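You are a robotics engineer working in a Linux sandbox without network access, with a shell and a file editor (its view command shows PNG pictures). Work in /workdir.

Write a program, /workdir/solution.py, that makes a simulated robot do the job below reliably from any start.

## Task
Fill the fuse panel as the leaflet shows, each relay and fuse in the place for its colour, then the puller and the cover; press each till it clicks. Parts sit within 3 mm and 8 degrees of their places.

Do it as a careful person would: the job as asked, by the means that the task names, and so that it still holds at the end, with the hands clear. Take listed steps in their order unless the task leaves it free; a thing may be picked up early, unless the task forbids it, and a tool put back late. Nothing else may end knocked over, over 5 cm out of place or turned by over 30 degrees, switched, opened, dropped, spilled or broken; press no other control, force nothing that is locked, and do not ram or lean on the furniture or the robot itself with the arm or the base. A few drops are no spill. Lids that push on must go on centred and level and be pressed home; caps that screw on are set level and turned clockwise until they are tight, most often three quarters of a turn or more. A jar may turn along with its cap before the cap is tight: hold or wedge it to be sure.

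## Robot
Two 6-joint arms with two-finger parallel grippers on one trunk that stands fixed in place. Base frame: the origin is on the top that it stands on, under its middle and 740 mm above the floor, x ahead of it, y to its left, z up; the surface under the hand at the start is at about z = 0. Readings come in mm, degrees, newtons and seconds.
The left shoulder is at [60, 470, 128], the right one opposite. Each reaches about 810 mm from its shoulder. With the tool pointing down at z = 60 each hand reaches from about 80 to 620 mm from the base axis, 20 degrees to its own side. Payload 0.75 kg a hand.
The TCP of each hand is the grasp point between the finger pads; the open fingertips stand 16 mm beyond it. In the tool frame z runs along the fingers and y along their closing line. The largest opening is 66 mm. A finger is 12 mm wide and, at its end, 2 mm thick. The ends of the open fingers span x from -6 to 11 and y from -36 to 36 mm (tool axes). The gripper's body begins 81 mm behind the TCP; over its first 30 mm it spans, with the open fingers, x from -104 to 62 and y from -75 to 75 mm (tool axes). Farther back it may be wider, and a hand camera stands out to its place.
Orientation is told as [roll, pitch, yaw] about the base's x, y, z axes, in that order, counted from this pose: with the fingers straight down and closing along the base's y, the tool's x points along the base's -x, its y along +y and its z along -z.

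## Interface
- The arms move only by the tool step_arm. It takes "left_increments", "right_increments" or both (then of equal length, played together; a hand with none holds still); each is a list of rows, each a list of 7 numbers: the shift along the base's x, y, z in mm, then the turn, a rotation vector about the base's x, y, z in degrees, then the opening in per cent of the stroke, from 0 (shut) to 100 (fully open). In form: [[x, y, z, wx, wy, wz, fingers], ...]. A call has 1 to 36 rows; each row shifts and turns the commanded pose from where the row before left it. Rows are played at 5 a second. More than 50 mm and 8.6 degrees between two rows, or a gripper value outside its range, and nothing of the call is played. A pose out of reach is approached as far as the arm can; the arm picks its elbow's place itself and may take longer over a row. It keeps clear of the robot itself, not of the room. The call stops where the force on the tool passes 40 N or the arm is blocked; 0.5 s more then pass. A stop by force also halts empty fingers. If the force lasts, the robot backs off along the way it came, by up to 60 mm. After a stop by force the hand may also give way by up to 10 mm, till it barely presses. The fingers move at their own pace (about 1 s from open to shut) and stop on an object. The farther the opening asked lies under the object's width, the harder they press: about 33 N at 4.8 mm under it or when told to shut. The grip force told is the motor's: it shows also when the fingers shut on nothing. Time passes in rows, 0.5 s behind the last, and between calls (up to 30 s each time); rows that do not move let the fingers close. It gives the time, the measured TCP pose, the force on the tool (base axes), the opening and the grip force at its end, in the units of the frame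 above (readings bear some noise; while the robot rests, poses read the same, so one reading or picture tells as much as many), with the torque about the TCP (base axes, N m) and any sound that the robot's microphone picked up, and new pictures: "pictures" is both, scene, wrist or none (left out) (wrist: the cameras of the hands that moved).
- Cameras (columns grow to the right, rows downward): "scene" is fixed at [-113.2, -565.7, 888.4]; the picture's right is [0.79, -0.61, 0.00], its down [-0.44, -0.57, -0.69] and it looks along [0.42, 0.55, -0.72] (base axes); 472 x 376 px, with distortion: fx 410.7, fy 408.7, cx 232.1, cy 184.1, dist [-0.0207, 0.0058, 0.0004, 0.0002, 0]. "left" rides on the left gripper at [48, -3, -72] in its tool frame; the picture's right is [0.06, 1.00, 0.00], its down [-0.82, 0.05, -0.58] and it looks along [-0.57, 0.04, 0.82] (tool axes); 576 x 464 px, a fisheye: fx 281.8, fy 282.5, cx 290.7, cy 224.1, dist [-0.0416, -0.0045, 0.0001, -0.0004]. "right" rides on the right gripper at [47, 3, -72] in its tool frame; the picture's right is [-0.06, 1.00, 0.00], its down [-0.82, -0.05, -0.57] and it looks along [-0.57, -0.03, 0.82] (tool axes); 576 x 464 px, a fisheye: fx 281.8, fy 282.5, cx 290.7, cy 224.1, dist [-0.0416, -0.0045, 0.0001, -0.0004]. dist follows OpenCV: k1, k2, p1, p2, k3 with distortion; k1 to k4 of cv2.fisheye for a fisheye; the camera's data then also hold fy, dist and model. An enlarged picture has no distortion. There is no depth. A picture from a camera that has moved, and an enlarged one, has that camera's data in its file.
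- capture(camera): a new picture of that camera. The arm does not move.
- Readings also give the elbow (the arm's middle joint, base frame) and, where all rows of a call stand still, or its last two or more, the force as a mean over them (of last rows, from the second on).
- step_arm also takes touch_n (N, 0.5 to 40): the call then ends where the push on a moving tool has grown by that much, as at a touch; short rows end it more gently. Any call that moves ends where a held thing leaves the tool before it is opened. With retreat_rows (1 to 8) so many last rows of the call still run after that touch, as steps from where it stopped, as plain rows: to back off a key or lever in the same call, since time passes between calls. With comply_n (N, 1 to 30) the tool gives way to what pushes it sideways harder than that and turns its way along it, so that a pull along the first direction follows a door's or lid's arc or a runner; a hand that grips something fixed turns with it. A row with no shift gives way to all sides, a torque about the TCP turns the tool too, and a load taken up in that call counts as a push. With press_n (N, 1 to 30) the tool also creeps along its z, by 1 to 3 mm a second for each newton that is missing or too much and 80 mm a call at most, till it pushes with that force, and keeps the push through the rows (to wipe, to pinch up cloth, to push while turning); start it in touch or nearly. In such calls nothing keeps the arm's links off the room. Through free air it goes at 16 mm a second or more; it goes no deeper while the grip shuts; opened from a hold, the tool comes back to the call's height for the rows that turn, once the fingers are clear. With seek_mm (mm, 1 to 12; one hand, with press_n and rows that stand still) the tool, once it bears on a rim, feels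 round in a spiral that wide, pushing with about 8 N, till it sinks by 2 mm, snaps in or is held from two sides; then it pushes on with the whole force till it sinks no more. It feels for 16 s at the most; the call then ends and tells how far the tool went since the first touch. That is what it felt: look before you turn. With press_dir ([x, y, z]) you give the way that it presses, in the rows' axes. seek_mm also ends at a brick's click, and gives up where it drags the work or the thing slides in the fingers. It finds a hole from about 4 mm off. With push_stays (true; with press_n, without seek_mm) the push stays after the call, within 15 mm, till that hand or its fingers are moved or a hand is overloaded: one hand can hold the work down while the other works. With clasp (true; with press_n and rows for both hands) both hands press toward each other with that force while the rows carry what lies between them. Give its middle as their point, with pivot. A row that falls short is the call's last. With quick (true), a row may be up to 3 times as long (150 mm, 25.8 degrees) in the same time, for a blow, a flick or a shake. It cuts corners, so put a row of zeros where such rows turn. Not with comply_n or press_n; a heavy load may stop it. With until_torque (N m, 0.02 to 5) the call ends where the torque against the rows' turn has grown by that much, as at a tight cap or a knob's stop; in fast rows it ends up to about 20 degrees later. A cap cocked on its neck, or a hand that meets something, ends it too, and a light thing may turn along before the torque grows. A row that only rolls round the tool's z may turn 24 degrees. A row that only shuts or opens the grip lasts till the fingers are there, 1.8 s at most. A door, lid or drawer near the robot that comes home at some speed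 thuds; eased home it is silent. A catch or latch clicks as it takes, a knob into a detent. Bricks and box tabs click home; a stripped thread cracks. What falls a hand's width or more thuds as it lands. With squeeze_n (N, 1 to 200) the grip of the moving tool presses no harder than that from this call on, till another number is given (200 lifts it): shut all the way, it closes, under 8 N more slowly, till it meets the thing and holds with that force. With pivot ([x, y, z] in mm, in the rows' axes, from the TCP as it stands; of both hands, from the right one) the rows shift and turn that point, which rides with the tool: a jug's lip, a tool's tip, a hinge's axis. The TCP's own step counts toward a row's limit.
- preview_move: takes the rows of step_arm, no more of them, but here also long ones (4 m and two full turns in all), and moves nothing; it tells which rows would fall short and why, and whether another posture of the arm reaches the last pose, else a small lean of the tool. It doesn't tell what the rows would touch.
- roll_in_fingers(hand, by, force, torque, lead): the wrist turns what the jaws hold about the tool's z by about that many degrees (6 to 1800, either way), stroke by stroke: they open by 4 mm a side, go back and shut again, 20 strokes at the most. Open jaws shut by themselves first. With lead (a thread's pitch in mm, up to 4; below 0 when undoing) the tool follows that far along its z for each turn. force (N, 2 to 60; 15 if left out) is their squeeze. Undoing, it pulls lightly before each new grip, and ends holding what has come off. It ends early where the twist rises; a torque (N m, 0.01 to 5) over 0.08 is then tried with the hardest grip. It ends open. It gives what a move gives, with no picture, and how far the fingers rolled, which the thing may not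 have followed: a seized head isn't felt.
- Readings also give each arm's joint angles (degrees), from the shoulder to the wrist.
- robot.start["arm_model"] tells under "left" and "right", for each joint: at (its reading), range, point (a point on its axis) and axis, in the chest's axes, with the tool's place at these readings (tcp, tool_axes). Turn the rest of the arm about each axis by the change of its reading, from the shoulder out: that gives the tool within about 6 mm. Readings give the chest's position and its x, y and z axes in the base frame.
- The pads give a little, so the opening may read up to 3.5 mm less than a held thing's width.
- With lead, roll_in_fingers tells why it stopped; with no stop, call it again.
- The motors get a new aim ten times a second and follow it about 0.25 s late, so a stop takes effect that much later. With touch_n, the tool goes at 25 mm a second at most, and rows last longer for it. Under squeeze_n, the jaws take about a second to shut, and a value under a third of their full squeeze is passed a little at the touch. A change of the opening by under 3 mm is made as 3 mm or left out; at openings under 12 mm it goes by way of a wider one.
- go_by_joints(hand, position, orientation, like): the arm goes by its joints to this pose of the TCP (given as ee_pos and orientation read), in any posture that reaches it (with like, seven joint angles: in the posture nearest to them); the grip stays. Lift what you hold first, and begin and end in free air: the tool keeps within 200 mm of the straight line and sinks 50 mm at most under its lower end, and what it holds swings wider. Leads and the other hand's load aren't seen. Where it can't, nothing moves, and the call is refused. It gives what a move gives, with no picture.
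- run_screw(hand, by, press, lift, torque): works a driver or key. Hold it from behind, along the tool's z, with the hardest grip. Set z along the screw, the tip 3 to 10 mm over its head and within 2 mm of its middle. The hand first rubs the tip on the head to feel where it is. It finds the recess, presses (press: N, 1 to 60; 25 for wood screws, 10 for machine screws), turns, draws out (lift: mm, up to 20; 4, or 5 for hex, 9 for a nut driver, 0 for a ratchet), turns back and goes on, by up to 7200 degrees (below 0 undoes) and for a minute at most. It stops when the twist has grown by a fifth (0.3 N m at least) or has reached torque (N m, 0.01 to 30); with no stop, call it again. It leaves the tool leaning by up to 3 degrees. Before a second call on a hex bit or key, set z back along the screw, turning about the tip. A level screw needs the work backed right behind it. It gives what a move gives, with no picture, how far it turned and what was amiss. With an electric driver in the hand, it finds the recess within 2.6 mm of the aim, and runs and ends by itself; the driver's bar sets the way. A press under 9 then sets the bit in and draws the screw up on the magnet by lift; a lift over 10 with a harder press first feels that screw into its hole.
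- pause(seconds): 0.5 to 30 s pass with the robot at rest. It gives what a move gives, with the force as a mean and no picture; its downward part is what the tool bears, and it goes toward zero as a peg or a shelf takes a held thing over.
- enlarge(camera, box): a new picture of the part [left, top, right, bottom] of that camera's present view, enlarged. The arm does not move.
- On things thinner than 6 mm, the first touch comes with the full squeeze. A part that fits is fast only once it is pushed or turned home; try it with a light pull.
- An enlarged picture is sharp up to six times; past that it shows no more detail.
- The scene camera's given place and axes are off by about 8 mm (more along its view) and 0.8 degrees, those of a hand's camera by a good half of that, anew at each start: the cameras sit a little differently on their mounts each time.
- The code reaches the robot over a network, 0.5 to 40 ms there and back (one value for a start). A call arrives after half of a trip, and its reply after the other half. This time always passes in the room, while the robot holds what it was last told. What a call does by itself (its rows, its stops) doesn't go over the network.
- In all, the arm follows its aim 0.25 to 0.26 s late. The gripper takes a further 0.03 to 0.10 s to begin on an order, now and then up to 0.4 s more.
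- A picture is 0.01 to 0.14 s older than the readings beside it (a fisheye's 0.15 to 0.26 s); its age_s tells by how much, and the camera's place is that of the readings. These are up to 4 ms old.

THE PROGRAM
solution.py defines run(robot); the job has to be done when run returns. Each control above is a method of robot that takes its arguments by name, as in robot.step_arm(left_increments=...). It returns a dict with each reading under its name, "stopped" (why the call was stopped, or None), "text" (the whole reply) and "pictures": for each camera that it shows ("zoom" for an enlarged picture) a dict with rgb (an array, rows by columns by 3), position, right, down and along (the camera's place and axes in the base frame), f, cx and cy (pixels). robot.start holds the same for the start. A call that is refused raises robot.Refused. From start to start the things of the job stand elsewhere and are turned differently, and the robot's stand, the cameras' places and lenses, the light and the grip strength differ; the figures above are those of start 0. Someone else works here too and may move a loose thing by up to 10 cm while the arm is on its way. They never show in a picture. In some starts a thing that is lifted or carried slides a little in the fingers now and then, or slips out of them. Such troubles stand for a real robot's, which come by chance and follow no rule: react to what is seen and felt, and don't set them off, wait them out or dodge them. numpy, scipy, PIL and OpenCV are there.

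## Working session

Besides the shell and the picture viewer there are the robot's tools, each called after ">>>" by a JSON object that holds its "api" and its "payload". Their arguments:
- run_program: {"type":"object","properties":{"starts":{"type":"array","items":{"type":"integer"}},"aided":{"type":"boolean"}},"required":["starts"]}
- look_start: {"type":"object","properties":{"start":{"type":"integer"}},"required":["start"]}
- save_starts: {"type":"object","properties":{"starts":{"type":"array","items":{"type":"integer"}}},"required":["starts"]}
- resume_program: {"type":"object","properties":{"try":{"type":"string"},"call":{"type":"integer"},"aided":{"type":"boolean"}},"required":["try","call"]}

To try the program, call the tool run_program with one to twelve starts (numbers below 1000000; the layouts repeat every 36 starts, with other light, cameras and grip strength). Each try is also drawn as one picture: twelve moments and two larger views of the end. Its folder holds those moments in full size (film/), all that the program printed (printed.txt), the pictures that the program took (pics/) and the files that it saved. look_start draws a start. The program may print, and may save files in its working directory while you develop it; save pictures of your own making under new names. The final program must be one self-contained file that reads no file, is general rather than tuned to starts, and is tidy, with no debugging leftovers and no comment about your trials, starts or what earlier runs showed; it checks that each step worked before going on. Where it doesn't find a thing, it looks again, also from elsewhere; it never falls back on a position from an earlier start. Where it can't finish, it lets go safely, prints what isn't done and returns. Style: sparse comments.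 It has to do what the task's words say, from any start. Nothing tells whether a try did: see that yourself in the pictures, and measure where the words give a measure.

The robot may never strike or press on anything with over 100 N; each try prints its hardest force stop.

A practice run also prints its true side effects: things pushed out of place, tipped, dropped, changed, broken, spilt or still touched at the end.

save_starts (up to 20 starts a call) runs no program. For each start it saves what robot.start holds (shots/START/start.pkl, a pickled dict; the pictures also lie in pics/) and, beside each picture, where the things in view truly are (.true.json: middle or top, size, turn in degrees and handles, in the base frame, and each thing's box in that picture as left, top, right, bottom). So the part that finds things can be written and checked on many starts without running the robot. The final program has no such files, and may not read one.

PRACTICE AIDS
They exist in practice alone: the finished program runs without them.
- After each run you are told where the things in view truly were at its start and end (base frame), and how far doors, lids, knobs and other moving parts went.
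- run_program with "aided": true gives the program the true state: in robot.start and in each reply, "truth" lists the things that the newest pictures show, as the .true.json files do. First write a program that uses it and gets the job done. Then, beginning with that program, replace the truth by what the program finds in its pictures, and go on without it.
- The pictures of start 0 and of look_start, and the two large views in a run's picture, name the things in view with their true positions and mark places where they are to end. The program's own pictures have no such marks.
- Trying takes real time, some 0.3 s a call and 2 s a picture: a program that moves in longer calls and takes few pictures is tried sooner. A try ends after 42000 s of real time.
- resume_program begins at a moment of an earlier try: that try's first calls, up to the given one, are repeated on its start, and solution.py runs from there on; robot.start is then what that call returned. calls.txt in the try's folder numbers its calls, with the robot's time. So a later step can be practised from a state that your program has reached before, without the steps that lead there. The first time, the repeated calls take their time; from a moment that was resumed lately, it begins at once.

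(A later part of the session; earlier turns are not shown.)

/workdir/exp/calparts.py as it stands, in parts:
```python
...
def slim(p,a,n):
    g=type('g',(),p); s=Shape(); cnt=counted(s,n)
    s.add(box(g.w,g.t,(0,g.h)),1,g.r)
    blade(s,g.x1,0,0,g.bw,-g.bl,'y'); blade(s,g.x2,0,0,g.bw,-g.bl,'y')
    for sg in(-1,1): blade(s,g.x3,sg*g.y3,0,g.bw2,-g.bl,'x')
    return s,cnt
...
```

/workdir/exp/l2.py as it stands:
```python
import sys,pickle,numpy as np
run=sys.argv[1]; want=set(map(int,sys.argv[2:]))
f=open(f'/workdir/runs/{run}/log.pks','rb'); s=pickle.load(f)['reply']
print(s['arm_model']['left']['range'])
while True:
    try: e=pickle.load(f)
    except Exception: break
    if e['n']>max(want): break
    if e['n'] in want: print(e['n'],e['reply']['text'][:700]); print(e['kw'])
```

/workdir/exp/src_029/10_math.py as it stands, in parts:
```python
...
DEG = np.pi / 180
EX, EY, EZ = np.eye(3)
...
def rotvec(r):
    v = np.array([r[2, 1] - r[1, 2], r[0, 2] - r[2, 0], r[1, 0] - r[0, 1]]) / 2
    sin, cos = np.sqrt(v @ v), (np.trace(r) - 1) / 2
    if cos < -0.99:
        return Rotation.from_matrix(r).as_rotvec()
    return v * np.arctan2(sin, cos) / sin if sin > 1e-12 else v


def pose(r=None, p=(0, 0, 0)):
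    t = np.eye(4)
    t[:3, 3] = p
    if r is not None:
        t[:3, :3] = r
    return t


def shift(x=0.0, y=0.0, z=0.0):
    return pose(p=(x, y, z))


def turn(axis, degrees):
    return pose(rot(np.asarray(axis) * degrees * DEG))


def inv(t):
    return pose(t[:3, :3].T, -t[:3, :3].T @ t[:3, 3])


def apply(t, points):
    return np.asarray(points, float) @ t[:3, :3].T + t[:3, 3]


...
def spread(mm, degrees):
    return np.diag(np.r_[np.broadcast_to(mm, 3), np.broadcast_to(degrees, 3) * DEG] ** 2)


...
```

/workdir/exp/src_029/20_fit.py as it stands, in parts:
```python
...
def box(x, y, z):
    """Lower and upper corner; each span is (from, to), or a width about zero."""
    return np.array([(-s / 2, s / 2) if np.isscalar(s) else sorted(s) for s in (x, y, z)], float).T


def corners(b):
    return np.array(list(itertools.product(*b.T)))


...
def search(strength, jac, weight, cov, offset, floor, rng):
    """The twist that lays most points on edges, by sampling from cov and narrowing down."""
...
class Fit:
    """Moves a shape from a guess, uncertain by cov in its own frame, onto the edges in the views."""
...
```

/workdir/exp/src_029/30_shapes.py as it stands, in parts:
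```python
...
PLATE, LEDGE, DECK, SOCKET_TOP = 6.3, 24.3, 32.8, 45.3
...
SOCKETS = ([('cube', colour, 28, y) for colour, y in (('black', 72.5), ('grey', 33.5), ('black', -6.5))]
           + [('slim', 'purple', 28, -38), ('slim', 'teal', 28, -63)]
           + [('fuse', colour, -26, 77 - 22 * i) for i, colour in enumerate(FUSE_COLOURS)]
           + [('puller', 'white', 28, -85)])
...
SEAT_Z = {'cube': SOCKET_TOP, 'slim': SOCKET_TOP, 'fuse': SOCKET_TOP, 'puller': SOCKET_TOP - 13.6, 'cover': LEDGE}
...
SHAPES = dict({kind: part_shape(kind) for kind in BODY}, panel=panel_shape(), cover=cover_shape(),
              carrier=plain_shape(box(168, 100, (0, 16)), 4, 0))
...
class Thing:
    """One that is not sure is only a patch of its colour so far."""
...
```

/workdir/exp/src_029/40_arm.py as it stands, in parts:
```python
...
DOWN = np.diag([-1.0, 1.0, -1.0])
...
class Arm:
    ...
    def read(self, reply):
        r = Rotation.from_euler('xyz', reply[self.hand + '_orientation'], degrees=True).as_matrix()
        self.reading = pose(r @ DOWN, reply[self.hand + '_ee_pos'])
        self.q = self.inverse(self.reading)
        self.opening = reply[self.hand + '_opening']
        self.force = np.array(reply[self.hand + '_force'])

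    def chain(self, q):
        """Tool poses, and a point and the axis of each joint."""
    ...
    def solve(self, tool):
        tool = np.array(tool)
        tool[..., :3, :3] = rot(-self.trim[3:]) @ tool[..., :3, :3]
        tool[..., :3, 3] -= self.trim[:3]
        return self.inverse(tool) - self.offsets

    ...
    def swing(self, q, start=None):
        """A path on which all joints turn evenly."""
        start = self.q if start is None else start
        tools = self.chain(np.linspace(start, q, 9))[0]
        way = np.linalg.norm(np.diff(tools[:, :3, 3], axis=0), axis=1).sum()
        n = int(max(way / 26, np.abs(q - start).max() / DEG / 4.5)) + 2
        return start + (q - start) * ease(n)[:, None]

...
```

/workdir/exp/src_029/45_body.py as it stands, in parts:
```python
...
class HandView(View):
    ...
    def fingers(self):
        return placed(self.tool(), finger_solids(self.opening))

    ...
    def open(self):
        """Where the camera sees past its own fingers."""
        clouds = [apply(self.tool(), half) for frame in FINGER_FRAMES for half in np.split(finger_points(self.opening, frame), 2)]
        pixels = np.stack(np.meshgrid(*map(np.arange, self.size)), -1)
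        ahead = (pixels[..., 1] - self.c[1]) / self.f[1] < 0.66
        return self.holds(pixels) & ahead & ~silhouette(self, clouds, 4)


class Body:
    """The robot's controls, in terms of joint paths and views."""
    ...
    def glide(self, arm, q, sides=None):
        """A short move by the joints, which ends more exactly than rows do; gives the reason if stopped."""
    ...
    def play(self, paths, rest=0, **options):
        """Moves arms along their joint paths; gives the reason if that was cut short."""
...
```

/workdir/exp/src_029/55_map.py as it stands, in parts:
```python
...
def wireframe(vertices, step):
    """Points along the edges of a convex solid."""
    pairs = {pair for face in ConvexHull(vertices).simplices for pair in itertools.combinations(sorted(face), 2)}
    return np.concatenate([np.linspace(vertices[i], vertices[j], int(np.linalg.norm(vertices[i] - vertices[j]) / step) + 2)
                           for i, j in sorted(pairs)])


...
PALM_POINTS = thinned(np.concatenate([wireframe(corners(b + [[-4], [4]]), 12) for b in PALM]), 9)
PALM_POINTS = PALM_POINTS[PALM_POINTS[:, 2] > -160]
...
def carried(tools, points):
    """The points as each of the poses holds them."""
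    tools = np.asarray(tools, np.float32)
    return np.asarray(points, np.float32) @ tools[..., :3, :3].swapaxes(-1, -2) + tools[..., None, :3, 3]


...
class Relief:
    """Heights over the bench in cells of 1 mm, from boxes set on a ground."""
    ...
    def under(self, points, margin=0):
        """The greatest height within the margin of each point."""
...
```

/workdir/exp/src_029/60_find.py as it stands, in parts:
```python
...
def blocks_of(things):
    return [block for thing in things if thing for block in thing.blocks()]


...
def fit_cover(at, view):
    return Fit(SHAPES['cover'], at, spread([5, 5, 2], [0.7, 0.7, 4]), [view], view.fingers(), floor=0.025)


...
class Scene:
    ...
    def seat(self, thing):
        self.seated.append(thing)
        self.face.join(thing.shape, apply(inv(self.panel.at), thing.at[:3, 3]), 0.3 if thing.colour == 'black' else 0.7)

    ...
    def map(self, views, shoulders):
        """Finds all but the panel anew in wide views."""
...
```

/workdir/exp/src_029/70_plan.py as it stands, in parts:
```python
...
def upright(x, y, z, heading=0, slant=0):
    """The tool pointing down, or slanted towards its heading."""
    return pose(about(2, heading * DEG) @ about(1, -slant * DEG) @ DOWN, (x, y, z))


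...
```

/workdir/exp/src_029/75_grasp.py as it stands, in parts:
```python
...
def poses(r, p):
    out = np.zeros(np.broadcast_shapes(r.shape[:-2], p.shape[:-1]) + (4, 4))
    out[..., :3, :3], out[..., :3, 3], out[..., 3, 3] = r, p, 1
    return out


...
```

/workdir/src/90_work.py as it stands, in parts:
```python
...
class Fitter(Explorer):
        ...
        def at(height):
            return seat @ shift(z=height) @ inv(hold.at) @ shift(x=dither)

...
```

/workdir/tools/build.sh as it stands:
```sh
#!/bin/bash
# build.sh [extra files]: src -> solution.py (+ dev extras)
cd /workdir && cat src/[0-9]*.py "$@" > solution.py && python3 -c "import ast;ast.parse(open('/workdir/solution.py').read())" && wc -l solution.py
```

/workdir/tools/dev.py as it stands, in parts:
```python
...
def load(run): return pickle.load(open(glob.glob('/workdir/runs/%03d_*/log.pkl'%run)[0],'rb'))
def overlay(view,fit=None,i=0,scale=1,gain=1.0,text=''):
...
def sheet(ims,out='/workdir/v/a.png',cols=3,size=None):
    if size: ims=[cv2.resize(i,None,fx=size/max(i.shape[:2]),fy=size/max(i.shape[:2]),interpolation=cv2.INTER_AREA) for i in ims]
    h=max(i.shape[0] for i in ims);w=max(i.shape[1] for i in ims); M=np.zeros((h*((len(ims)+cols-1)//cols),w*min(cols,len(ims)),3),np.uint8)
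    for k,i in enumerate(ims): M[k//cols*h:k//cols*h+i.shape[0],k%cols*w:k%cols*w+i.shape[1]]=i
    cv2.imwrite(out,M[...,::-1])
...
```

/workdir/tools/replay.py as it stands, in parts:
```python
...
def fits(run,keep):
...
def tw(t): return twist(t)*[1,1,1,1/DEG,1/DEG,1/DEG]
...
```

```bash
cd /workdir && python3 exp/l2.py 029_start80 664 | grep -E "left_ee|left_ori|left_joint|reach"; python3 exp/l2.py 024_start8 645 655 | grep -E "left_ee|left_ori|left_joint|reach"; sed -n 360,420p runs/029_start80/trace.txt | cut -c1-170
```

```text
left_ee_pos: [153.7, 353.3, 28.0]
left_orientation: [-0.6, -30.3, -178.2]
left_joint angles: [30.8, -4.6, 0.0, 145.0, 16.6, 66.9, -157.8]
left hand out of reach, approached as far as the arm can: row 2 (row 2: the arm would meet the robot's body; short by 4.0 mm and 0.0 degrees)
left_ee_pos: [156.3, 350.5, 54.0]
left_orientation: [2.5, 0.3, -13.4]
left_joint angles: [53.4, -28.3, 0.0, 152.1, -2.0, 58.1, 41.0]
left hand out of reach, approached as far as the arm can: row 1 (row 1: the arm would meet the robot's body; short by 14.0 mm and 1.0 degrees)
left_ee_pos: [155.3, 352.2, 48.7]
left_orientation: [-1.9, -20.1, -178.2]
left_joint angles: [36.8, -15.2, 0.0, 146.3, 11.7, 66.5, -148.2]
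left hand out of reach, approached as far as the arm can: row 1 (row 1: the arm would meet the robot's body; short by 10.0 mm and 1.0 degrees)
[619]     push 12 [ 0.3  0.2  4.   0.1 -0.5  0.4] [ 1.1  2.3 13.1] [] 
[620]     push 19 [ 0.7  0.3 -0.2 -0.  -0.9  0.6] [-1.9 -0.4 14.2] ['snap'] 
[621]     push 26 [ 0.9  0.2 -0.5 -0.3 -1.4  0.8] [-0.9  3.3 21.7] ['snap'] 
[622]     push 0 [ 0.7  0.2 -0.4 -0.3 -1.4  0.7] [ 1.3  0.5 -0.9] ['snap'] 
[624]   plugged True
[624] INSTALL 12 ('fuse', 'green') t=912 real=757 wait=703
[624]   examine green?[151, 348, 5]0.86
[627]     fit sight left 0.00 n0 [0. 0. 0. 0. 0. 0.]
[628]     seen green[149, 341, 4]0.88
[628]   pick green[149, 341, 4]0.88 left axis 0 open+10 tilt 30 skew 0
[631]     fit behold left 0.99 n165 [ 2.3 -1.  -1.8 -1.5 -0.3  0. ]
[635]     line_up [ 0.1 -0.4  0.8]
[637]     STOPPED left hand out of reach, approached as far as the arm can
[637] TROUBLE the left hand was stopped: left hand out of reach, approached as far as the arm can
[637]   recover
[640]   examine green[147, 343, 3]0.88
[642]     fit sight left 0.00 n0 [0. 0. 0. 0. 0. 0.]
[643]     seen green[148, 343, 4]0.96
[643]   pick green[148, 343, 4]0.96 left axis 2 open+10 tilt 10 skew 0
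[645]     fit behold left 0.88 n124 [-3.5 -2.5  0.9 -0.  -0.3  0. ]
[647]     line_up [-0.9  0.5 -0.1]
[649]     grip left 0.0 38.6 9.6 [-2.5  0.3 19.6]
[651] TROUBLE the fingers missed it
[651]   recover
[653]   examine green[149, 339, 1]0.96
[656]     fit sight left 1.00 n10 [-0.2  0.3 -0.9  0.1  0.1  0. ]
[657]     seen green[147, 339, 4]0.93
[657]   pick green[147, 339, 4]0.93 left axis 0 open+10 tilt 30 skew 0
[661]     fit behold left 0.88 n145 [ 3.4 -1.4 -1.1 -0.7  0.7 -0.3]
[663]     line_up [-0.9 -0.3 -0.5]
[665]     STOPPED left hand out of reach, approached as far as the arm can
[665] TROUBLE the left hand was stopped: left hand out of reach, approached as far as the arm can
[665]   recover
[668]   examine green[146, 343, 3]0.93
[670]     fit sight left 0.85 n262 [-2.9  3.4 -2.9  0.4 -0.  -0.2]
[671]     seen green[149, 340, 4]0.78
[671]   pick green[149, 340, 4]0.78 left axis 2 open+10 tilt 10 skew 0
[674]     fit behold left 0.92 n136 [-4.  -0.1  1.9  0.   0.1  0.2]
[676]     line_up [-0.1  0.5  0.5]
[678]     grip left 0.0 32.8 9.5 [-3.5 -0.1 13.9]
[680]     fit look_in_hand left 0.95 n160 [ 0.6 -0.6  0.1 -1.8 -0.6  1.6]
[680]   set down [188.9 -15.7  17.9]
[684]   pick green[194, -2, 4]0.90 left axis 0 open+10 tilt 0 skew 0
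[686]     fit behold left 0.98 n170 [-0.7  2.  -1.8 -0.1 -0.3 -0.2]
[690]     line_up [-0.4  0.4 -1.4]
[692]     grip left 0.0 27.6 33.4 [ 0.3 -2.1  4.2]
[694]     fit look_in_hand left 0.96 n145 [-0.1 -0.3  0.1 -1.2  0.1 -0.7]
[694]   hand over at [210.   0. 120.]
[697]     fit look_in_hand left 0.96 n144 [-0.  -0.1 -0.  -0.4  0.1 -0.1]
[700]     fit hand_over right 0.92 n81 [ 3.  -0.5  0.6 -0.3  0.3  0.5]
[702]     line_up [ 0.7 -0.1  0.9]
[704]     grip right 0.0 7.7 33.0 [ 0.  -2.7 -0.6]
[709]     fit look_in_hand right 0.95 n103 [ 0.4  0.1 -1.2  0.1 -0.9 -0.7]
[709]   plug in right axis 1 depth 10.8 yaw 1
[711]     fit look_in_hand right 0.96 n100 [-0.  -0.   0.2 -0.  -0.4  0.1]
[712]     fit sight right 0.90 n605 [ 0.3 -0.2  0.2  0.1  0.1 -0.1]
[716]     line_up [-0.4 -0.1 -0.9]
[718]     fit sight right 0.90 n571 [-0.2 -0.1 -0.3 -0.  -0.   0. ]
[720]     push 6 [ 0.7  0.3  6.1  0.3 -0.2 -0.1] [-2.3 -2.4  9.7] [] 
[721]     push 12 [ 0.8  0.3  4.8  0.2 -0.5  0.1] [-1.2  0.1 15.6] [] 
[722]     push 19 [ 0.9  0.3  0.  -0.1 -0.9  0.6] [ 0.2  2.8 19.1] ['snap'] 
```

View /workdir/start0/pics/000_scene.png

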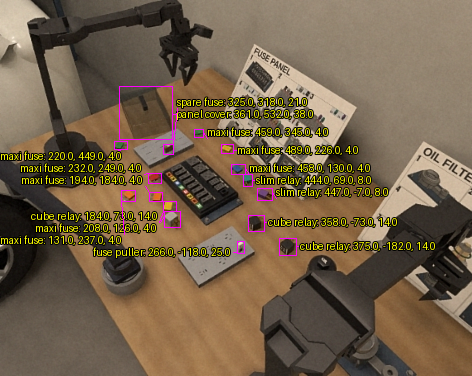

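```bash
cd /workdir && cat > exp/e40.py <<'E'

import pickle, time
def run(robot):
    body = Body(robot); arm = body.arms[0]
    body.glide(arm, arm.q)
    body.play({arm: arm.swing(arm.solve(upright(260, 330, 150)))}, rest=1)
    here = arm.chain(arm.aim)[0]; out = []; t0 = time.time()
    def ask(tools):
        rows = []; at = here
        for t in tools:
            rows.append([*map(float, t[:3, 3] - at[:3, 3]), *map(float, rotvec(t[:3, :3] @ at[:3, :3].T) / DEG), 60.0]); at = t
        r = robot.preview_move(left_increments=rows)
        return r
    k = 0
    for az in (-20, -52, -85):
        for heading, slant in ((0, 0), (90, 0), (180, 0), (-90, 0), (0, -30), (180, 30), (90, 25), (90, -25), (0, 20), (180, -20)):
            for z in (20, 70):
                rs = [240] + list(range(200, 95, -6))
                tools = [upright(60 + r * np.cos(az * DEG), 470 + r * np.sin(az * DEG), z, heading + az, slant) for r in rs]
                try: r = ask(tools); text = r['text']
                except robot.Refused as e: text = 'REFUSED ' + str(e)
                out.append((az, heading, slant, z, rs, tools, text))
                if k < 3: print(text)
                k += 1
    print(time.time() - t0)
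    pickle.dump(out, open('prev.pkl', 'wb'))
E
tools/build.sh exp/e40.py
```

```text
2243 solution.py
```

>>> {"api": "run_program", "payload": {"starts": [0]}}

```text
start 0: the program ran to its end; ended at 6 s after 62 calls; force stops 0; side effects: none; picture: runs/030_start0/film.png
truly, at the start (base frame, mm): cube relay middle [358.0, -73.0, 14.0], turned -9.0 degrees; cube relay middle [184.0, 73.0, 14.0], turned -81.0 degrees; cube relay middle [375.0, -182.0, 14.0], turned 4.0 degrees; slim relay middle [447.0, -7.0, 8.0], turned -70.0 degrees; slim relay middle [444.0, 69.0, 8.0], turned -119.0 degrees; maxi fuse middle [194.0, 184.0, 4.0], turned 137.0 degrees; maxi fuse middle [208.0, 126.0, 4.0], turned -42.0 degrees; maxi fuse middle [458.0, 130.0, 4.0], turned 3.0 degrees; maxi fuse middle [220.0, 449.0, 4.0], turned -51.0 degrees; maxi fuse middle [232.0, 249.0, 4.0], turned -95.0 degrees; maxi fuse middle [489.0, 226.0, 4.0], turned 23.0 degrees; maxi fuse middle [131.0, 237.0, 4.0], turned -169.0 degrees; maxi fuse middle [459.0, 345.0, 4.0], turned -113.0 degrees; fuse puller middle [266.0, -118.0, 25.0], turned -93.0 degrees; panel cover middle [361.0, 532.0, 38.0], turned 74.0 degrees; spare fuse middle [325.0, 318.0, 21.0], turned -90.0 degrees
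truly, at the end (base frame, mm): cube relay middle [358.0, -73.0, 14.0], turned -9.0 degrees; cube relay middle [184.0, 73.0, 14.0], turned -81.0 degrees; cube relay middle [375.0, -182.0, 14.0], turned 4.0 degrees; slim relay middle [447.0, -7.0, 8.0], turned -70.0 degrees; slim relay middle [444.0, 69.0, 8.0], turned -119.0 degrees; maxi fuse middle [194.0, 184.0, 4.0], turned 137.0 degrees; maxi fuse middle [208.0, 126.0, 4.0], turned -42.0 degrees; maxi fuse middle [458.0, 130.0, 4.0], turned 3.0 degrees; maxi fuse middle [220.0, 449.0, 4.0], turned -51.0 degrees; maxi fuse middle [232.0, 249.0, 4.0], turned -95.0 degrees; maxi fuse middle [489.0, 226.0, 4.0], turned 23.0 degrees; maxi fuse middle [131.0, 237.0, 4.0], turned -169.0 degrees; maxi fuse middle [459.0, 345.0, 4.0], turned -113.0 degrees; fuse puller middle [266.0, -118.0, 25.0], turned -93.0 degrees; panel cover middle [361.0, 532.0, 38.0], turned 74.0 degrees; spare fuse middle [325.0, 318.0, 21.0], turned -90.0 degrees
left hand would fall short: row 13, 14, 15, 16, 17, 18, 19 (row 13: the arm would meet the robot's body; short by 4.0 mm and 0.0 degrees; no clear posture reaches the last pose from here)
left hand would fall short: row 15, 16, 17, 18, 19 (row 15: the arm would meet the robot's body; short by 3.0 mm and 0.0 degrees; no clear posture reaches the last pose from here)
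left hand would fall short: row 7, 8, 9, 10, 11, 12, 13, 14, 15, 16, 17, 18, 19 (row 7: the arm would meet the robot's body; short by 6.0 mm and 0.0 degrees; no clear posture reaches the last pose from here)
8.552746534347534
```

```bash
cd /workdir && cat > exp/p1.py <<'E'
import pickle,re,numpy as np
out=pickle.load(open('/workdir/runs/030_start0/prev.pkl','rb'))
T={}
for az,h,s,z,rs,tools,text in out:
    m=re.search(r'\(row (\d+): ([^;]*); short by ([\d.]+)',text)
    T.setdefault((h,s,z),[]).append('%4d %-6s'%(rs[int(m[1])-1]+float(m[3]), m[2][-6:]) if m else '   -       ')
for k,v in T.items(): print(k,*v)
E
python3 exp/p1.py
```

```text
(0, 0, 20)  138 s body  139 s body  135 s body
(0, 0, 70)  125 s body  127 s body  123 s body
(90, 0, 20)  176 s body  177 s body  170 s body
(90, 0, 70)  162 s body  163 s body  159 s body
(180, 0, 20)  243 ulder)  244 ulder)  247 ulder)
(180, 0, 70)  242 ulder)  244 ulder)  247 ulder)
(-90, 0, 20)  176 s body  176 s body  170 s body
(-90, 0, 70)  164 s body  163 s body  159 s body
(0, -30, 20)  120 s body  120 s body  117 s body
(0, -30, 70)  130 s body  130 s body  126 s body
(180, 30, 20)  245 ulder)  246 ulder)  251 ulder)
(180, 30, 70)  243 ulder)  244 ulder)  250 ulder)
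(90, 25, 20)  186 s body  174 s body  183 s body
(90, 25, 70)  166 s body  160 s body  164 s body
(90, -25, 20)  176 s body  186 s body  177 s body
(90, -25, 70)  161 s body  166 s body  155 s body
(0, 20, 20)  204 s body  202 s body  195 s body
(0, 20, 70)  131 s body  133 s body  132 s body
(180, -20, 20)  251 s body  251 s body  259 s body
(180, -20, 70)  221 ulder)  210 ulder)  244 ulder)
```

```bash
cd /workdir && cat > exp/p2.py <<'E'
exec(open('/workdir/tools/dev.py').read())
import re
out=pickle.load(open('/workdir/runs/030_start0/prev.pkl','rb'))
L=[]
for az,h,s,z,rs,tools,text in out:
    m=re.search(r'\(row (\d+): ([^;]*); short by ([\d.]+)',text)
    if m and 'body' in m[2] and az==-52:
        r=rs[int(m[1])-1]+float(m[3]); L.append(((h,s,z),upright(60+r*np.cos(az*DEG),470+r*np.sin(az*DEG),z,h+az,s)))
for n,p,o in (('A',(153.4,353.2,26.7),(-1.2,-29.4,-178.4)),('B',(156.3,350.5,54),(2.5,.3,-13.4)),('C',(155.3,352.2,48.7),(-1.9,-20.1,-178.2))):
    L.append((n,pose(Rotation.from_euler('xyz',o,degrees=True).as_matrix()@DOWN,p)))
for n,t in L:
    P=apply(t,PALM_POINTS); r=np.hypot(P[:,0]-60,P[:,1]-470); k=r.argmin()
    print(n,'r %.0f z %.0f'%(r[k],P[k,2]),PALM_POINTS[k].round())
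E
python3 exp/p2.py
```

```text
(0, 0, 20) r 71 z 100 [ 68.   0. -80.]
(0, 0, 70) r 59 z 150 [ 68.   0. -80.]
(90, 0, 20) r 98 z 121 [   3.   79. -101.]
(90, 0, 70) r 84 z 171 [   3.   79. -101.]
(-90, 0, 20) r 97 z 121 [   3.  -79. -101.]
(-90, 0, 70) r 84 z 171 [   3.  -79. -101.]
(0, -30, 20) r 93 z 109 [ 68.   5. -64.]
(0, -30, 70) r 103 z 159 [ 68.   5. -64.]
(90, 25, 20) r 95 z 120 [-41.  79. -91.]
(90, 25, 70) r 81 z 170 [-41.  79. -91.]
(90, -25, 20) r 107 z 109 [ 36.  79. -81.]
(90, -25, 70) r 87 z 159 [ 36.  79. -81.]
(0, 20, 20) r 105 z 88 [ 68.  -5. -97.]
(0, 20, 70) r 36 z 138 [ 68.  -5. -97.]
(180, -20, 20) r 93 z 112 [-117.    6. -141.]
A r 97 z 155 [-117.  -28.  -81.]
B r 88 z 129 [ 36.  79. -71.]
C r 90 z 132 [-41. -79. -71.]
```

```bash
cd /workdir && cat >> exp/p2.py <<'E'
print()
K=np.array([[0,75,-86],[0,-75,-86],[-104,0,-105],[0,0,-86]])
for n,t in L:
    P=apply(t,K); d=np.linalg.norm(P-np.c_[np.full(4,60),np.full(4,470),np.minimum(P[:,2],110)],axis=1); print(n,d.round())
E
python3 exp/p2.py | tail -18
```

```text
(0, 0, 20) [158. 158. 243. 139.]
(0, 0, 70) [154. 154. 240. 135.]
(90, 0, 20) [102. 252. 206. 177.]
(90, 0, 70) [ 99. 242. 204. 169.]
(-90, 0, 20) [251. 101. 205. 176.]
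(-90, 0, 70) [242.  99. 204. 169.]
(0, -30, 20) [179. 179. 263. 163.]
(0, -30, 70) [192. 192. 273. 176.]
(90, 25, 20) [105. 252. 188. 178.]
(90, 25, 70) [100. 241. 195. 168.]
(90, -25, 20) [117. 264. 232. 190.]
(90, -25, 70) [105. 247. 217. 174.]
(0, 20, 20) [188. 188. 267. 173.]
(0, 20, 70) [134. 134. 216. 111.]
(180, -20, 20) [234. 234. 117. 222.]
A [236. 141. 145. 179.]
B [128. 213. 251. 159.]
C [233. 133. 147. 174.]
```

```bash
cd /workdir && cat > exp/s6.py <<'E'
import re,glob,numpy as np
L=[]
for f in sorted(glob.glob('/workdir/runs/02[4-9]*/trace.txt')):
    lines=open(f).read().split('\n'); cur=None
    for i,l in enumerate(lines):
        m=re.search(r'  pick (\w+)\S*?\[(.*?)\].* (left|right) axis (\d) open\+(\d+) tilt (\d+)',l)
        if m: cur=m
        g=re.search(r'grip \w+ 0.0 (\S+) (\S+) \[(.*?)\]',l)
        if g and cur:
            F=np.array(g[3].split(),float); L.append((f.split('/')[3],cur[1],cur[2],int(cur[4]),int(cur[6]),float(g[1]),F[2],'TROUBLE' in lines[i+1] or 'TROUBLE' in lines[i+2])); cur=None
F=np.array([l[6] for l in L]); print(len(L),np.percentile(F,[5,25,50,75,90,95,99]))
for l in L:
    if l[6]>13 or l[7]: print(l)
E
python3 exp/s6.py
```

```text
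689 [ 1.5    4.2    5.5    7.1    9.92  12.06  20.036]
('024_start10', 'yellow', '277, 107, 13', 2, 12, 37.1, np.float64(4.8), True)
('024_start10', 'yellow', '279, 107, 10', 2, 20, 32.3, np.float64(-0.3), True)
('024_start10', 'yellow', '279, 107, 10', 2, 0, 32.5, np.float64(7.5), True)
('024_start10', 'yellow', '276, 107, 14', 2, 13, 38.1, np.float64(5.1), True)
('024_start10', 'yellow', '277, 106, 14', 2, 17, 38.2, np.float64(4.1), True)
('024_start10', 'yellow', '276, 107, 15', 2, 14, 37.1, np.float64(4.7), True)
('024_start10', 'yellow', '278, 107, 14', 2, 17, 33.0, np.float64(-0.5), True)
('024_start10', 'yellow', '276, 107, 15', 0, 32, 28.2, np.float64(5.2), True)
('024_start5', 'orange', '190, 291, 4', 0, 0, 27.7, np.float64(19.3), False)
('024_start6', 'yellow', '152, 360, 4', 0, 10, 27.7, np.float64(29.0), False)
('024_start7', 'blue', '157, 284, 4', 0, 0, 27.6, np.float64(16.7), False)
('024_start8', 'orange', '209, 234, 4', 0, 0, 27.7, np.float64(16.8), False)
('024_start8', 'red', '122, 249, 4', 0, 0, 27.7, np.float64(20.3), False)
('024_start8', 'green', '148, 344, 4', 2, 10, 32.8, np.float64(14.2), False)
('025_start17', 'green', '151, 294, 4', 0, 0, 27.6, np.float64(32.6), False)
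('025_start18', 'blue', '50, 85, 4', 0, 20, 28.1, np.float64(4.5), True)
('025_start18', 'blue', '55, 86, 4', 0, 20, 27.6, np.float64(6.9), True)
('025_start18', 'blue', '55, 89, 4', 0, 20, 27.6, np.float64(5.8), True)
('025_start18', 'blue', '56, 91, 4', 0, 10, 0.0, np.float64(6.1), True)
('025_start18', 'red', '283, 437, 4', 0, 0, 27.7, np.float64(27.4), False)
('025_start19', 'red', '138, 222, 4', 0, 0, 27.6, np.float64(17.5), False)
('026_start15', 'orange', '166, 298, 4', 0, 0, 27.6, np.float64(17.9), False)
('026_start16', 'orange', '197, 294, 4', 0, 0, 27.7, np.float64(17.0), False)
('026_start46', 'yellow', '277, 108, 10', 2, 0, 32.9, np.float64(4.4), True)
('026_start46', 'yellow', '275, 106, 16', 2, 13, 32.1, np.float64(2.4), True)
('026_start46', 'yellow', '274, 107, 18', 0, 23, 28.1, np.float64(8.7), True)
('026_start46', 'yellow', '272, 106, 22', 1, 25, 6.8, np.float64(6.1), True)
('026_start54', 'blue', '124, -16, 4', 0, 10, 27.5, np.float64(14.0), False)
('027_start36', 'purple', '343, 107, 38', 0, 7, 29.6, np.float64(4.3), True)
('027_start41', 'purple', '295, 5, 53', 0, 0, 27.6, np.float64(9.1), True)
('027_start41', 'purple', '290, 4, 53', 0, 0, 28.8, np.float64(7.5), True)
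('027_start41', 'yellow', '333, 165, 10', 0, 9, 28.2, np.float64(13.3), False)
('028_start37', 'yellow', '318, 47, 56', 0, 10, 23.0, np.float64(3.0), True)
('028_start37', 'yellow', '164, 339, 4', 0, 10, 27.8, np.float64(29.2), False)
('028_start72', 'green', '214, 453, 4', 0, 10, 27.8, np.float64(18.9), False)
('028_start77', 'purple', '146, -252, 8', 0, 0, 27.6, np.float64(8.8), True)
('028_start77', 'purple', '150, -242, 8', 0, 20, 21.8, np.float64(33.1), False)
('028_start77', 'orange', '146, -2, 4', 0, 0, 27.6, np.float64(19.1), False)
('028_start77', 'orange', '143, 3, 4', 0, 0, 27.6, np.float64(21.6), False)
('028_start77', 'yellow', '146, -2, 4', 0, 0, 27.6, np.float64(19.4), False)
('028_start77', 'blue', '146, -2, 5', 0, 0, 27.6, np.float64(19.7), False)
('028_start77', 'blue', '146, -2, 4', 0, 0, 27.6, np.float64(20.0), False)
('028_start77', 'blue', '135, -15, 4', 0, 0, 27.6, np.float64(19.1), False)
('028_start77', 'orange', '189, 291, 4', 0, 0, 38.4, np.float64(-1.0), True)
('028_start78', 'red', '327, 213, 8', 0, 7, 27.6, np.float64(13.2), False)
('029_start74', 'red', '182, 312, 4', 0, 0, 27.5, np.float64(16.7), False)
('029_start79', 'red', '193, 366, 4', 0, 10, 27.6, np.float64(13.2), False)
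('029_start80', 'orange', '210, 233, 4', 0, 0, 27.7, np.float64(17.6), False)
('029_start80', 'green', '148, 343, 4', 2, 10, 38.6, np.float64(19.6), True)
('029_start80', 'green', '149, 340, 4', 2, 10, 32.8, np.float64(13.9), False)
```

```bash
cd /workdir && grep -n "FAULT" runs/029_start77/trace.txt; awk '/INSTALL 14/{p=1} p' runs/029_start77/trace.txt | cut -c1-150 | head -40; ls runs/029_start77/ | grep -E "^t0(8|9)" | tail -20 | tr '\n' ' '; cat tools/dev.py | head -40
```

```text
434:[761]   FAULT above [295.2 -42.   74.3]
489:[839]   FAULT carry [305.1  28.3  91.3]
[826] INSTALL 14 ('cover', 'clear') t=1189 real=952 wait=896
[826]   examine clear[390, 451, 29]0.92
[829]     fit sight left 0.87 n35 [ 5.8  0.8 -2.6  0.2 -0.4  0.4]
[829]     fit fit_cover left 0.95 n387 [-0.9 -0.3 -2.   0.  -0.   0. ]
[829]   pick clear[390, 451, 29]0.95 left axis 0 open+10 tilt 0 skew 0
[831]     fit behold left 0.98 n190 [ 0.8  0.1 -1.5  0.  -0.3  0. ]
[833]     line_up [-0.1 -0.4  0.1]
[835]     grip left 0.0 15.6 32.9 [1.2 0.1 6.2]
[837]     fit look_in_hand left 0.91 n212 [ 0.   0.5 -0.2  0.2 -0.  -0. ]
[837]   plug in left axis 0 depth 13.8 yaw 90
[839]   FAULT carry [305.1  28.3  91.3]
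[842]     grip left 0.0 0.0 23.5 [ 1.4 -1.6  1. ]
[843] TROUBLE the clear cover slipped out of the left hand
[843]   recover
[846]   examine clear[305, 28, 29]0.60
[848]     fit sight left 0.71 n902 [-0.4  0.4 -0.4 -0.2  0.5  0. ]
[848]     fit fit_cover left 0.62 n360 [-2.2 -2.7  2.2  1.1  0.3  0.1]
[867] survey 10 [320.6  36.8  -0.   -0.    0.   -0.1] [array([-1.1,  0.6, -0.4,  3.5, -1.2,  0.9]), array([-0.5, -0.1, -0.5,  1.5, -1.3,  1. ])] carri
[885] survey 10 [320.6  36.8  -0.   -0.    0.   -0.1] [array([-1.1,  0.6, -0.4,  3.5, -1.2,  0.9]), array([-0.5, -0.1, -0.5,  1.5, -1.3,  1. ])] carri
[903] survey 10 [320.6  36.8  -0.   -0.    0.   -0.1] [array([-1.1,  0.6, -0.4,  3.5, -1.2,  0.9]), array([-0.5, -0.1, -0.5,  1.5, -1.3,  1. ])] carri
[921] survey 10 [320.6  36.8  -0.   -0.    0.   -0.1] [array([-1.1,  0.6, -0.4,  3.5, -1.2,  0.9]), array([-0.5, -0.1, -0.5,  1.5, -1.3,  1. ])] carri
[921] END real=1051
t0801_sight.jpg t0802_close.jpg t0802_pullers.jpg t0804_behold.jpg t0810_look_in_hand.jpg t0813_look_in_hand.jpg t0814_sight.jpg t0818_sight.jpg t0829_fit_cover.jpg t0829_sight.jpg t0831_behold.jpg t0837_look_in_hand.jpg t0848_fit_cover.jpg t0848_sight.jpg import glob, pickle, sys, time
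for _f in sorted(glob.glob('/workdir/src/[0-9]*.py')): exec(compile(open(_f).read(),_f,'exec'))
np.set_printoptions(precision=2,suppress=True,linewidth=170)
def load(run): return pickle.load(open(glob.glob('/workdir/runs/%03d_*/log.pkl'%run)[0],'rb'))
def overlay(view,fit=None,i=0,scale=1,gain=1.0,text=''):
    im=np.clip(255*(view.rgb/255.)**(1/gain),0,255).astype(np.uint8); im=cv2.resize(im,None,fx=scale,fy=scale,interpolation=cv2.INTER_CUBIC)
    for f in (fit if isinstance(fit,(list,tuple)) else [fit]):
        if f is not None and hasattr(f,'seen'):
            s=f.seen
            for u,g,v in zip(s['u'],s['good'],s['view']):
                if v==i: cv2.circle(im,tuple(np.rint(((u+.5)*scale-.5)*16).astype(int)),14,(0,255,0) if g else (255,0,255),-1,cv2.LINE_AA,4)
    cv2.putText(im,text,(3,14),0,.5,(255,255,0),1,cv2.LINE_AA)
    return im
def sheet(ims,out='/workdir/v/a.png',cols=3,size=None):
    if size: ims=[cv2.resize(i,None,fx=size/max(i.shape[:2]),fy=size/max(i.shape[:2]),interpolation=cv2.INTER_AREA) for i in ims]
    h=max(i.shape[0] for i in ims);w=max(i.shape[1] for i in ims); M=np.zeros((h*((len(ims)+cols-1)//cols),w*min(cols,len(ims)),3),np.uint8)
    for k,i in enumerate(ims): M[k//cols*h:k//cols*h+i.shape[0],k%cols*w:k%cols*w+i.shape[1]]=i
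    cv2.imwrite(out,M[...,::-1])
exec(open('/workdir/tools/calib.py').read())
def pks(run):
    out=[]; f=open(glob.glob(f'/workdir/runs/{run}*/log.pks')[0],'rb')
    while True:
        try: out.append(pickle.load(f))
        except Exception: return out
```

View /workdir/runs/029_start77/t0848_fit_cover.jpg

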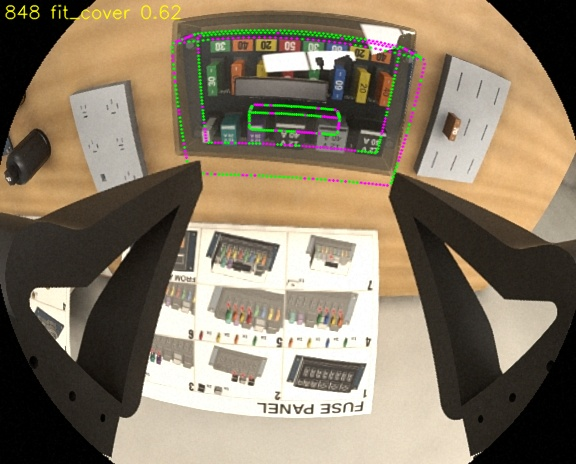

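```bash
cd /workdir && cat tools/slim.py; cat tools/rerun2.py; cat tools/rerun.py
```

```text
Scene.__getstate__ = lambda s: dict(s.__dict__, ground=s.ground.astype(np.uint16), outside=s.outside.z.astype(np.uint8))
def _sets(s, d): s.__dict__.update(d); s.ground = s.ground.astype(np.float32); s.outside = Relief([], s.outside.astype(np.float32))
Scene.__setstate__ = _sets
View.__getstate__ = lambda s: {k: v for k, v in s.__dict__.items() if k not in ('smooth', 'tones', 'open')}
def _setv(s, d):
    s.__dict__.update(d); s.smooth = cv2.GaussianBlur((s.rgb * (s.arm.gain if 'gain' in getattr(d.get('arm'), '__dict__', {}) else 1.0)).astype(np.float32), (0, 0), 0.7)
View.__setstate__ = _setv
Thing.__getstate__ = lambda s: {k: v for k, v in s.__dict__.items() if k != 'shape'}
def _sett(s, d): s.__dict__.update(d); s.shape = SHAPES[s.kind]
Thing.__setstate__ = _sett
def steps(run, keep=lambda e: True):
    f = open(f'/workdir/runs/{run}/steps.pks', 'rb')
    while True:
        try: e = pickle.load(f)
        except EOFError: return
        if keep(e): yield e
"""rerun.py RUN SRC [last call]: replays a recorded run with its own sources; dumps the inputs of map/update/pick to RUN/steps.pks"""
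import sys, glob, pickle, copy
run_, src = sys.argv[1:3]; last = int(sys.argv[3]) if len(sys.argv) > 3 else 1e9
for _f in sorted(glob.glob(f'/workdir/exp/{src}/[0-9]*.py')): exec(compile(open(_f).read(), _f, 'exec'))
class Done(Exception): pass
class Replay:
    class Refused(Exception): pass
    def __init__(s): s.f = open(f'/workdir/runs/{run_}/log.pks', 'rb'); s.start = pickle.load(s.f)['reply']; s.n = 0; s.next = None
    def __getattr__(s, name):
        def call(**kw):
            try: e = s.next or pickle.load(s.f)
            except Exception: raise Done()
            s.next = None
            if e['name'] != name and name == 'go_by_joints': s.next = e; raise s.Refused()
            assert e['name'] == name, (e['n'], e['name'], name)
            s.n = e['n']
            if s.n > last: raise Done()
            return e['reply']
        return call
R = Replay(); out = None
exec(open('/workdir/tools/slim.py').read())
def hook(cls, name):
    f = getattr(cls, name)
    def g(self, *a):
        pickle.dump(dict(n=R.n, name=name, scene=getattr(self, 'scene', self), args=a, arms=getattr(self, 'arms', None)), out); out.flush()
        return f(self, *a)
    setattr(cls, name, g)

_b = Fitter.bring
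def _bring(self, thing, seat, *a):
    pickle.dump(dict(n=R.n, name='bring', scene=self.scene, args=(thing, seat), arms=self.arms), out); out.flush(); return _b(self, thing, seat, *a)

exec(open(sys.argv[4]).read())
try: run(R)
except Done: pass
print('replayed to', R.n)
"""rerun.py RUN SRC [last call]: replays a recorded run with its own sources; dumps the inputs of map/update/pick to RUN/steps.pks"""
import sys, glob, pickle, copy
run_, src = sys.argv[1:3]; last = int(sys.argv[3]) if len(sys.argv) > 3 else 1e9
for _f in sorted(glob.glob(f'/workdir/exp/{src}/[0-9]*.py')): exec(compile(open(_f).read(), _f, 'exec'))
class Done(Exception): pass
class Replay:
    class Refused(Exception): pass
    def __init__(s): s.f = open(f'/workdir/runs/{run_}/log.pks', 'rb'); s.start = pickle.load(s.f)['reply']; s.n = 0; s.next = None
    def __getattr__(s, name):
        def call(**kw):
            try: e = s.next or pickle.load(s.f)
            except Exception: raise Done()
            s.next = None
            if e['name'] != name and name == 'go_by_joints': s.next = e; raise s.Refused()
            assert e['name'] == name, (e['n'], e['name'], name)
            s.n = e['n']
            if s.n > last: raise Done()
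            return e['reply']
        return call
R = Replay(); out = open(f'/workdir/runs/{run_}/steps.pks', 'wb')
exec(open('/workdir/tools/slim.py').read())
def hook(cls, name):
    f = getattr(cls, name)
    def g(self, *a):
        pickle.dump(dict(n=R.n, name=name, scene=getattr(self, 'scene', self), args=a, arms=getattr(self, 'arms', None)), out); out.flush()
        return f(self, *a)
    setattr(cls, name, g)
hook(Scene, 'map'); hook(Scene, 'update')
_b = Fitter.bring
def _bring(self, thing, seat, *a):
    pickle.dump(dict(n=R.n, name='bring', scene=self.scene, args=(thing, seat), arms=self.arms), out); out.flush(); return _b(self, thing, seat, *a)
Fitter.bring = _bring
_sol = open(f'/workdir/runs/{run_}/solution.py').read()
if 'development fault injection' in _sol:
    import os; os.chdir(f'/workdir/runs/{run_}'); log = lambda *a: None
    exec(_sol[_sol.index('# ---- development fault injection'):])
try: run(R)
except Done: pass
print('replayed to', R.n)
```

```bash
cd /workdir && cat > exp/k5.py <<'E'
exec(open('/workdir/tools/replay.py').read())
e=fits('029_start77',lambda e:e['n']==848 and e['who']=='fit_cover')[0]; v=e['view']; seat=e['guess']
t0=time.time(); L=[]
for dx,dy,ty,tx in itertools.product((-30,-10,10,30),(-20,0,20),(-18,-6,6,18),(-8,0,8)):
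    at=seat@shift(dx,dy,8+abs(ty)+1.5*abs(tx))@turn(EY,ty)@turn(EX,tx)
    f=Fit(SHAPES['cover'],at,spread([6,6,5],[3,4,4]),[v],v.fingers(),floor=.025); L.append(f)
print(time.time()-t0)
L.sort(key=lambda f:-f.score)
for f in L[:14]: print('%.2f %.2f %d'%(f.share,f.score,f.count),tw(inv(seat)@f.at),apply(f.at,[0,0,37.8]))
sheet([overlay(v,f)[:230,130:470] for f in L[:2]],cols=2)
E
python3 exp/k5.py
```

```text
6.804434299468994
0.68 0.44 301 [-14.02  17.75  -1.52   1.58 -12.16   1.03] [298.65  53.48  61.72]
0.63 0.42 278 [-13.04 -26.94  -2.95   3.35 -12.45   0.69] [299.4    7.65  60.2 ]
0.67 0.40 290 [-30.08 -24.06  36.24   7.41 -20.69  -0.1 ] [277.17   8.04  97.59]
0.69 0.40 341 [-14.22   6.07  18.71   1.27  -1.     0.62] [305.74  42.06  82.79]
0.62 0.40 286 [-24.78   4.78  17.88   2.1   -8.35  -2.02] [290.32  40.35  81.56]
0.57 0.39 311 [-26.05   5.45  13.75   6.68  12.74   1.91] [302.95  38.06  76.67]
0.63 0.39 272 [ -7.34   3.25  24.23   9.34 -23.03  -0.52] [298.53  34.19  84.83]
0.56 0.39 302 [-25.89   4.85  13.42   6.68  12.28   1.82] [302.81  37.45  76.4 ]
0.61 0.39 274 [-30.95  13.44  40.95   8.18 -20.5    0.32] [276.49  45.   102.28]
0.65 0.39 326 [-14.62  11.11  21.38  -5.77  -1.06   0.49] [305.3   51.74  85.28]
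0.60 0.39 288 [-27.12   5.03  20.12  -0.66  -6.65  -3.59] [289.14  42.46  83.97]
0.66 0.38 324 [-14.16   4.98  19.88   3.85  -1.48   0.93] [305.5   39.27  83.88]
0.56 0.38 313 [-30.63   6.98  26.4    6.52  23.86   2.61] [305.34  39.99  87.03]
0.59 0.38 273 [-23.35   5.55  22.9   -2.52 -26.35   4.97] [280.45  43.27  83.04]
```

```bash
cd /workdir && cat > exp/k5.py <<'E'
exec(open('/workdir/tools/replay.py').read())
e=fits('029_start77',lambda e:e['n']==848 and e['who']=='fit_cover')[0]; v=e['view']; seat=e['guess']
L=[]
for ty,dx,dy,yaw in itertools.product((-18,-12,-6,0),(-3,3),(-4,4),(-4,0,4)):
    r=turn(EZ,yaw)@turn(EY,ty); at=shift(297+dx,24+dy,67)@r@shift(z=-37.8)
    f=Fit(SHAPES['cover'],at,spread([3,3,3],[2,3,3]),[v],v.fingers(),floor=.025); L.append(f)
L.sort(key=lambda f:-f.score)
for f in L[:6]: print('%.2f %.2f %d'%(f.share,f.score,f.count),tw(inv(seat)@f.at),apply(f.at,[0,0,37.8]))
sheet([overlay(v,f,scale=2)[:400,300:900] for f in L[:1]],cols=2)
E
python3 exp/k5.py
```

```text
0.75 0.52 332 [-13.42  -7.91   0.65   5.51 -12.77   0.57] [298.85  25.29  63.65]
0.76 0.52 334 [-13.44  -7.92   0.65   5.5  -12.75   0.57] [298.84  25.28  63.64]
0.74 0.52 328 [-13.45  -7.96   0.55   5.41 -12.72   0.57] [298.85  25.3   63.55]
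0.76 0.52 337 [-13.38  -8.02   0.5    5.22 -12.78   0.54] [298.88  25.37  63.51]
0.76 0.52 338 [-13.45  -8.01   0.43   5.24 -12.7    0.58] [298.87  25.36  63.45]
0.76 0.52 337 [-13.44  -8.13   0.27   5.13 -12.67   0.59] [298.89  25.31  63.3 ]
```

View /workdir/v/a.png

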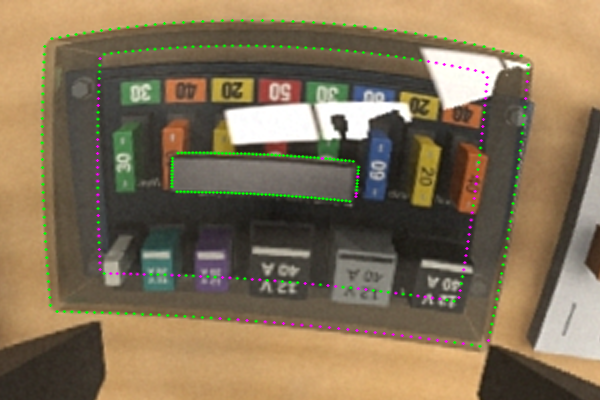

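```bash
cd /workdir && cat > exp/k5.py <<'E'
exec(open('/workdir/tools/replay.py').read())
e=fits('029_start77',lambda e:e['n']==848 and e['who']=='fit_cover')[0]; v=e['view']; seat=e['guess']
exec(open('/workdir/tools/slim.py').read())
S=pickle.load(open('/workdir/runs/029_start77/state13.pkl','rb'))['scene'] if False else None
panel=Thing('panel','black',seat@shift(z=-LEDGE-2))
blocks=panel.blocks()+blocks_of([Thing(k,c,panel.at@shift(x,y,SEAT_Z[k])) for k,c,x,y in SOCKETS])
terrain=Relief(blocks)
RIM=wireframe(corners(box(132,202,(0,0.1))),4); RIM=RIM[(np.abs(RIM[:,0])>65.9)|(np.abs(RIM[:,1])>100.9)]
for seed in range(4):
    rng=np.random.default_rng(seed); t0=time.time()
    d=rng.uniform(-1,1,(20000,6))*[50,50,0,14*DEG,24*DEG,10*DEG]
    ats=shift(305,28,0)@poses(Rotation.from_rotvec(d[:,3:]).as_matrix(),d[:,:3])
    P=carried(ats,RIM); h=P[...,2]-terrain.under(P); ats[:,2,3]-=h.min(1); h-=h.min(1)[:,None]
    # resting: touches on all sides
    rest=np.max([np.where(RIM[:,:2]@u>0,h,1e3).min(1) for u in ((1,0),(-1,0),(0,1),(0,-1),(1,1),(1,-1),(-1,1),(-1,-1))],0)
    k=np.argsort(rest)[:300]; print(rest[k[-1]])
    L=[fit_cover(at,v) for at in ats[k]]
    L.sort(key=lambda f:-f.score)
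    for f in L[:3]: print('%.2f %.2f %d'%(f.share,f.score,f.count),tw(inv(seat)@f.at),apply(f.at,[0,0,37.8]))
    print(time.time()-t0)
E
python3 exp/k5.py
```

```text
5.603676
0.81 0.55 358 [-13.56  -6.96   3.11   7.16 -12.92   0.37] [298.62  25.18  65.96]
0.68 0.45 333 [-13.12  -6.32  -0.82   7.26  -8.87   0.81] [301.7   25.71  62.52]
0.67 0.43 332 [-19.64  -8.68   6.2    6.57  -5.     0.88] [297.7   23.81  69.91]
16.65856099128723
5.785679
0.81 0.55 359 [-13.35  -6.86   3.36   7.42 -13.43   0.44] [298.51  25.11  66.11]
0.69 0.53 306 [-12.02  -7.09   2.71   7.32 -14.44   0.45] [299.19  24.94  65.31]
0.74 0.53 328 [-13.64  -7.01   2.92   6.99 -12.47   0.43] [298.84  25.23  65.85]
14.691628694534302
5.393585
0.67 0.43 336 [-19.63  -8.8    6.17   6.42  -5.01   0.86] [297.7   23.79  69.89]
0.67 0.42 302 [-17.62  -7.25   8.51  12.78 -11.76   3.32] [295.57  21.07  70.89]
0.62 0.42 304 [-13.87  -8.8    0.05   4.86  -8.64  -0.56] [301.03  24.87  63.58]
15.334472894668579
5.5377617
0.81 0.55 358 [-13.45  -6.77   3.44   7.54 -13.39   0.49] [298.44  25.12  66.19]
0.81 0.55 356 [-13.56  -6.96   3.1    7.17 -12.87   0.39] [298.65  25.17  65.96]
0.73 0.52 324 [-13.45  -7.72   1.19   5.51 -12.86   0.54] [298.76  25.47  64.16]
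15.285261869430542
```

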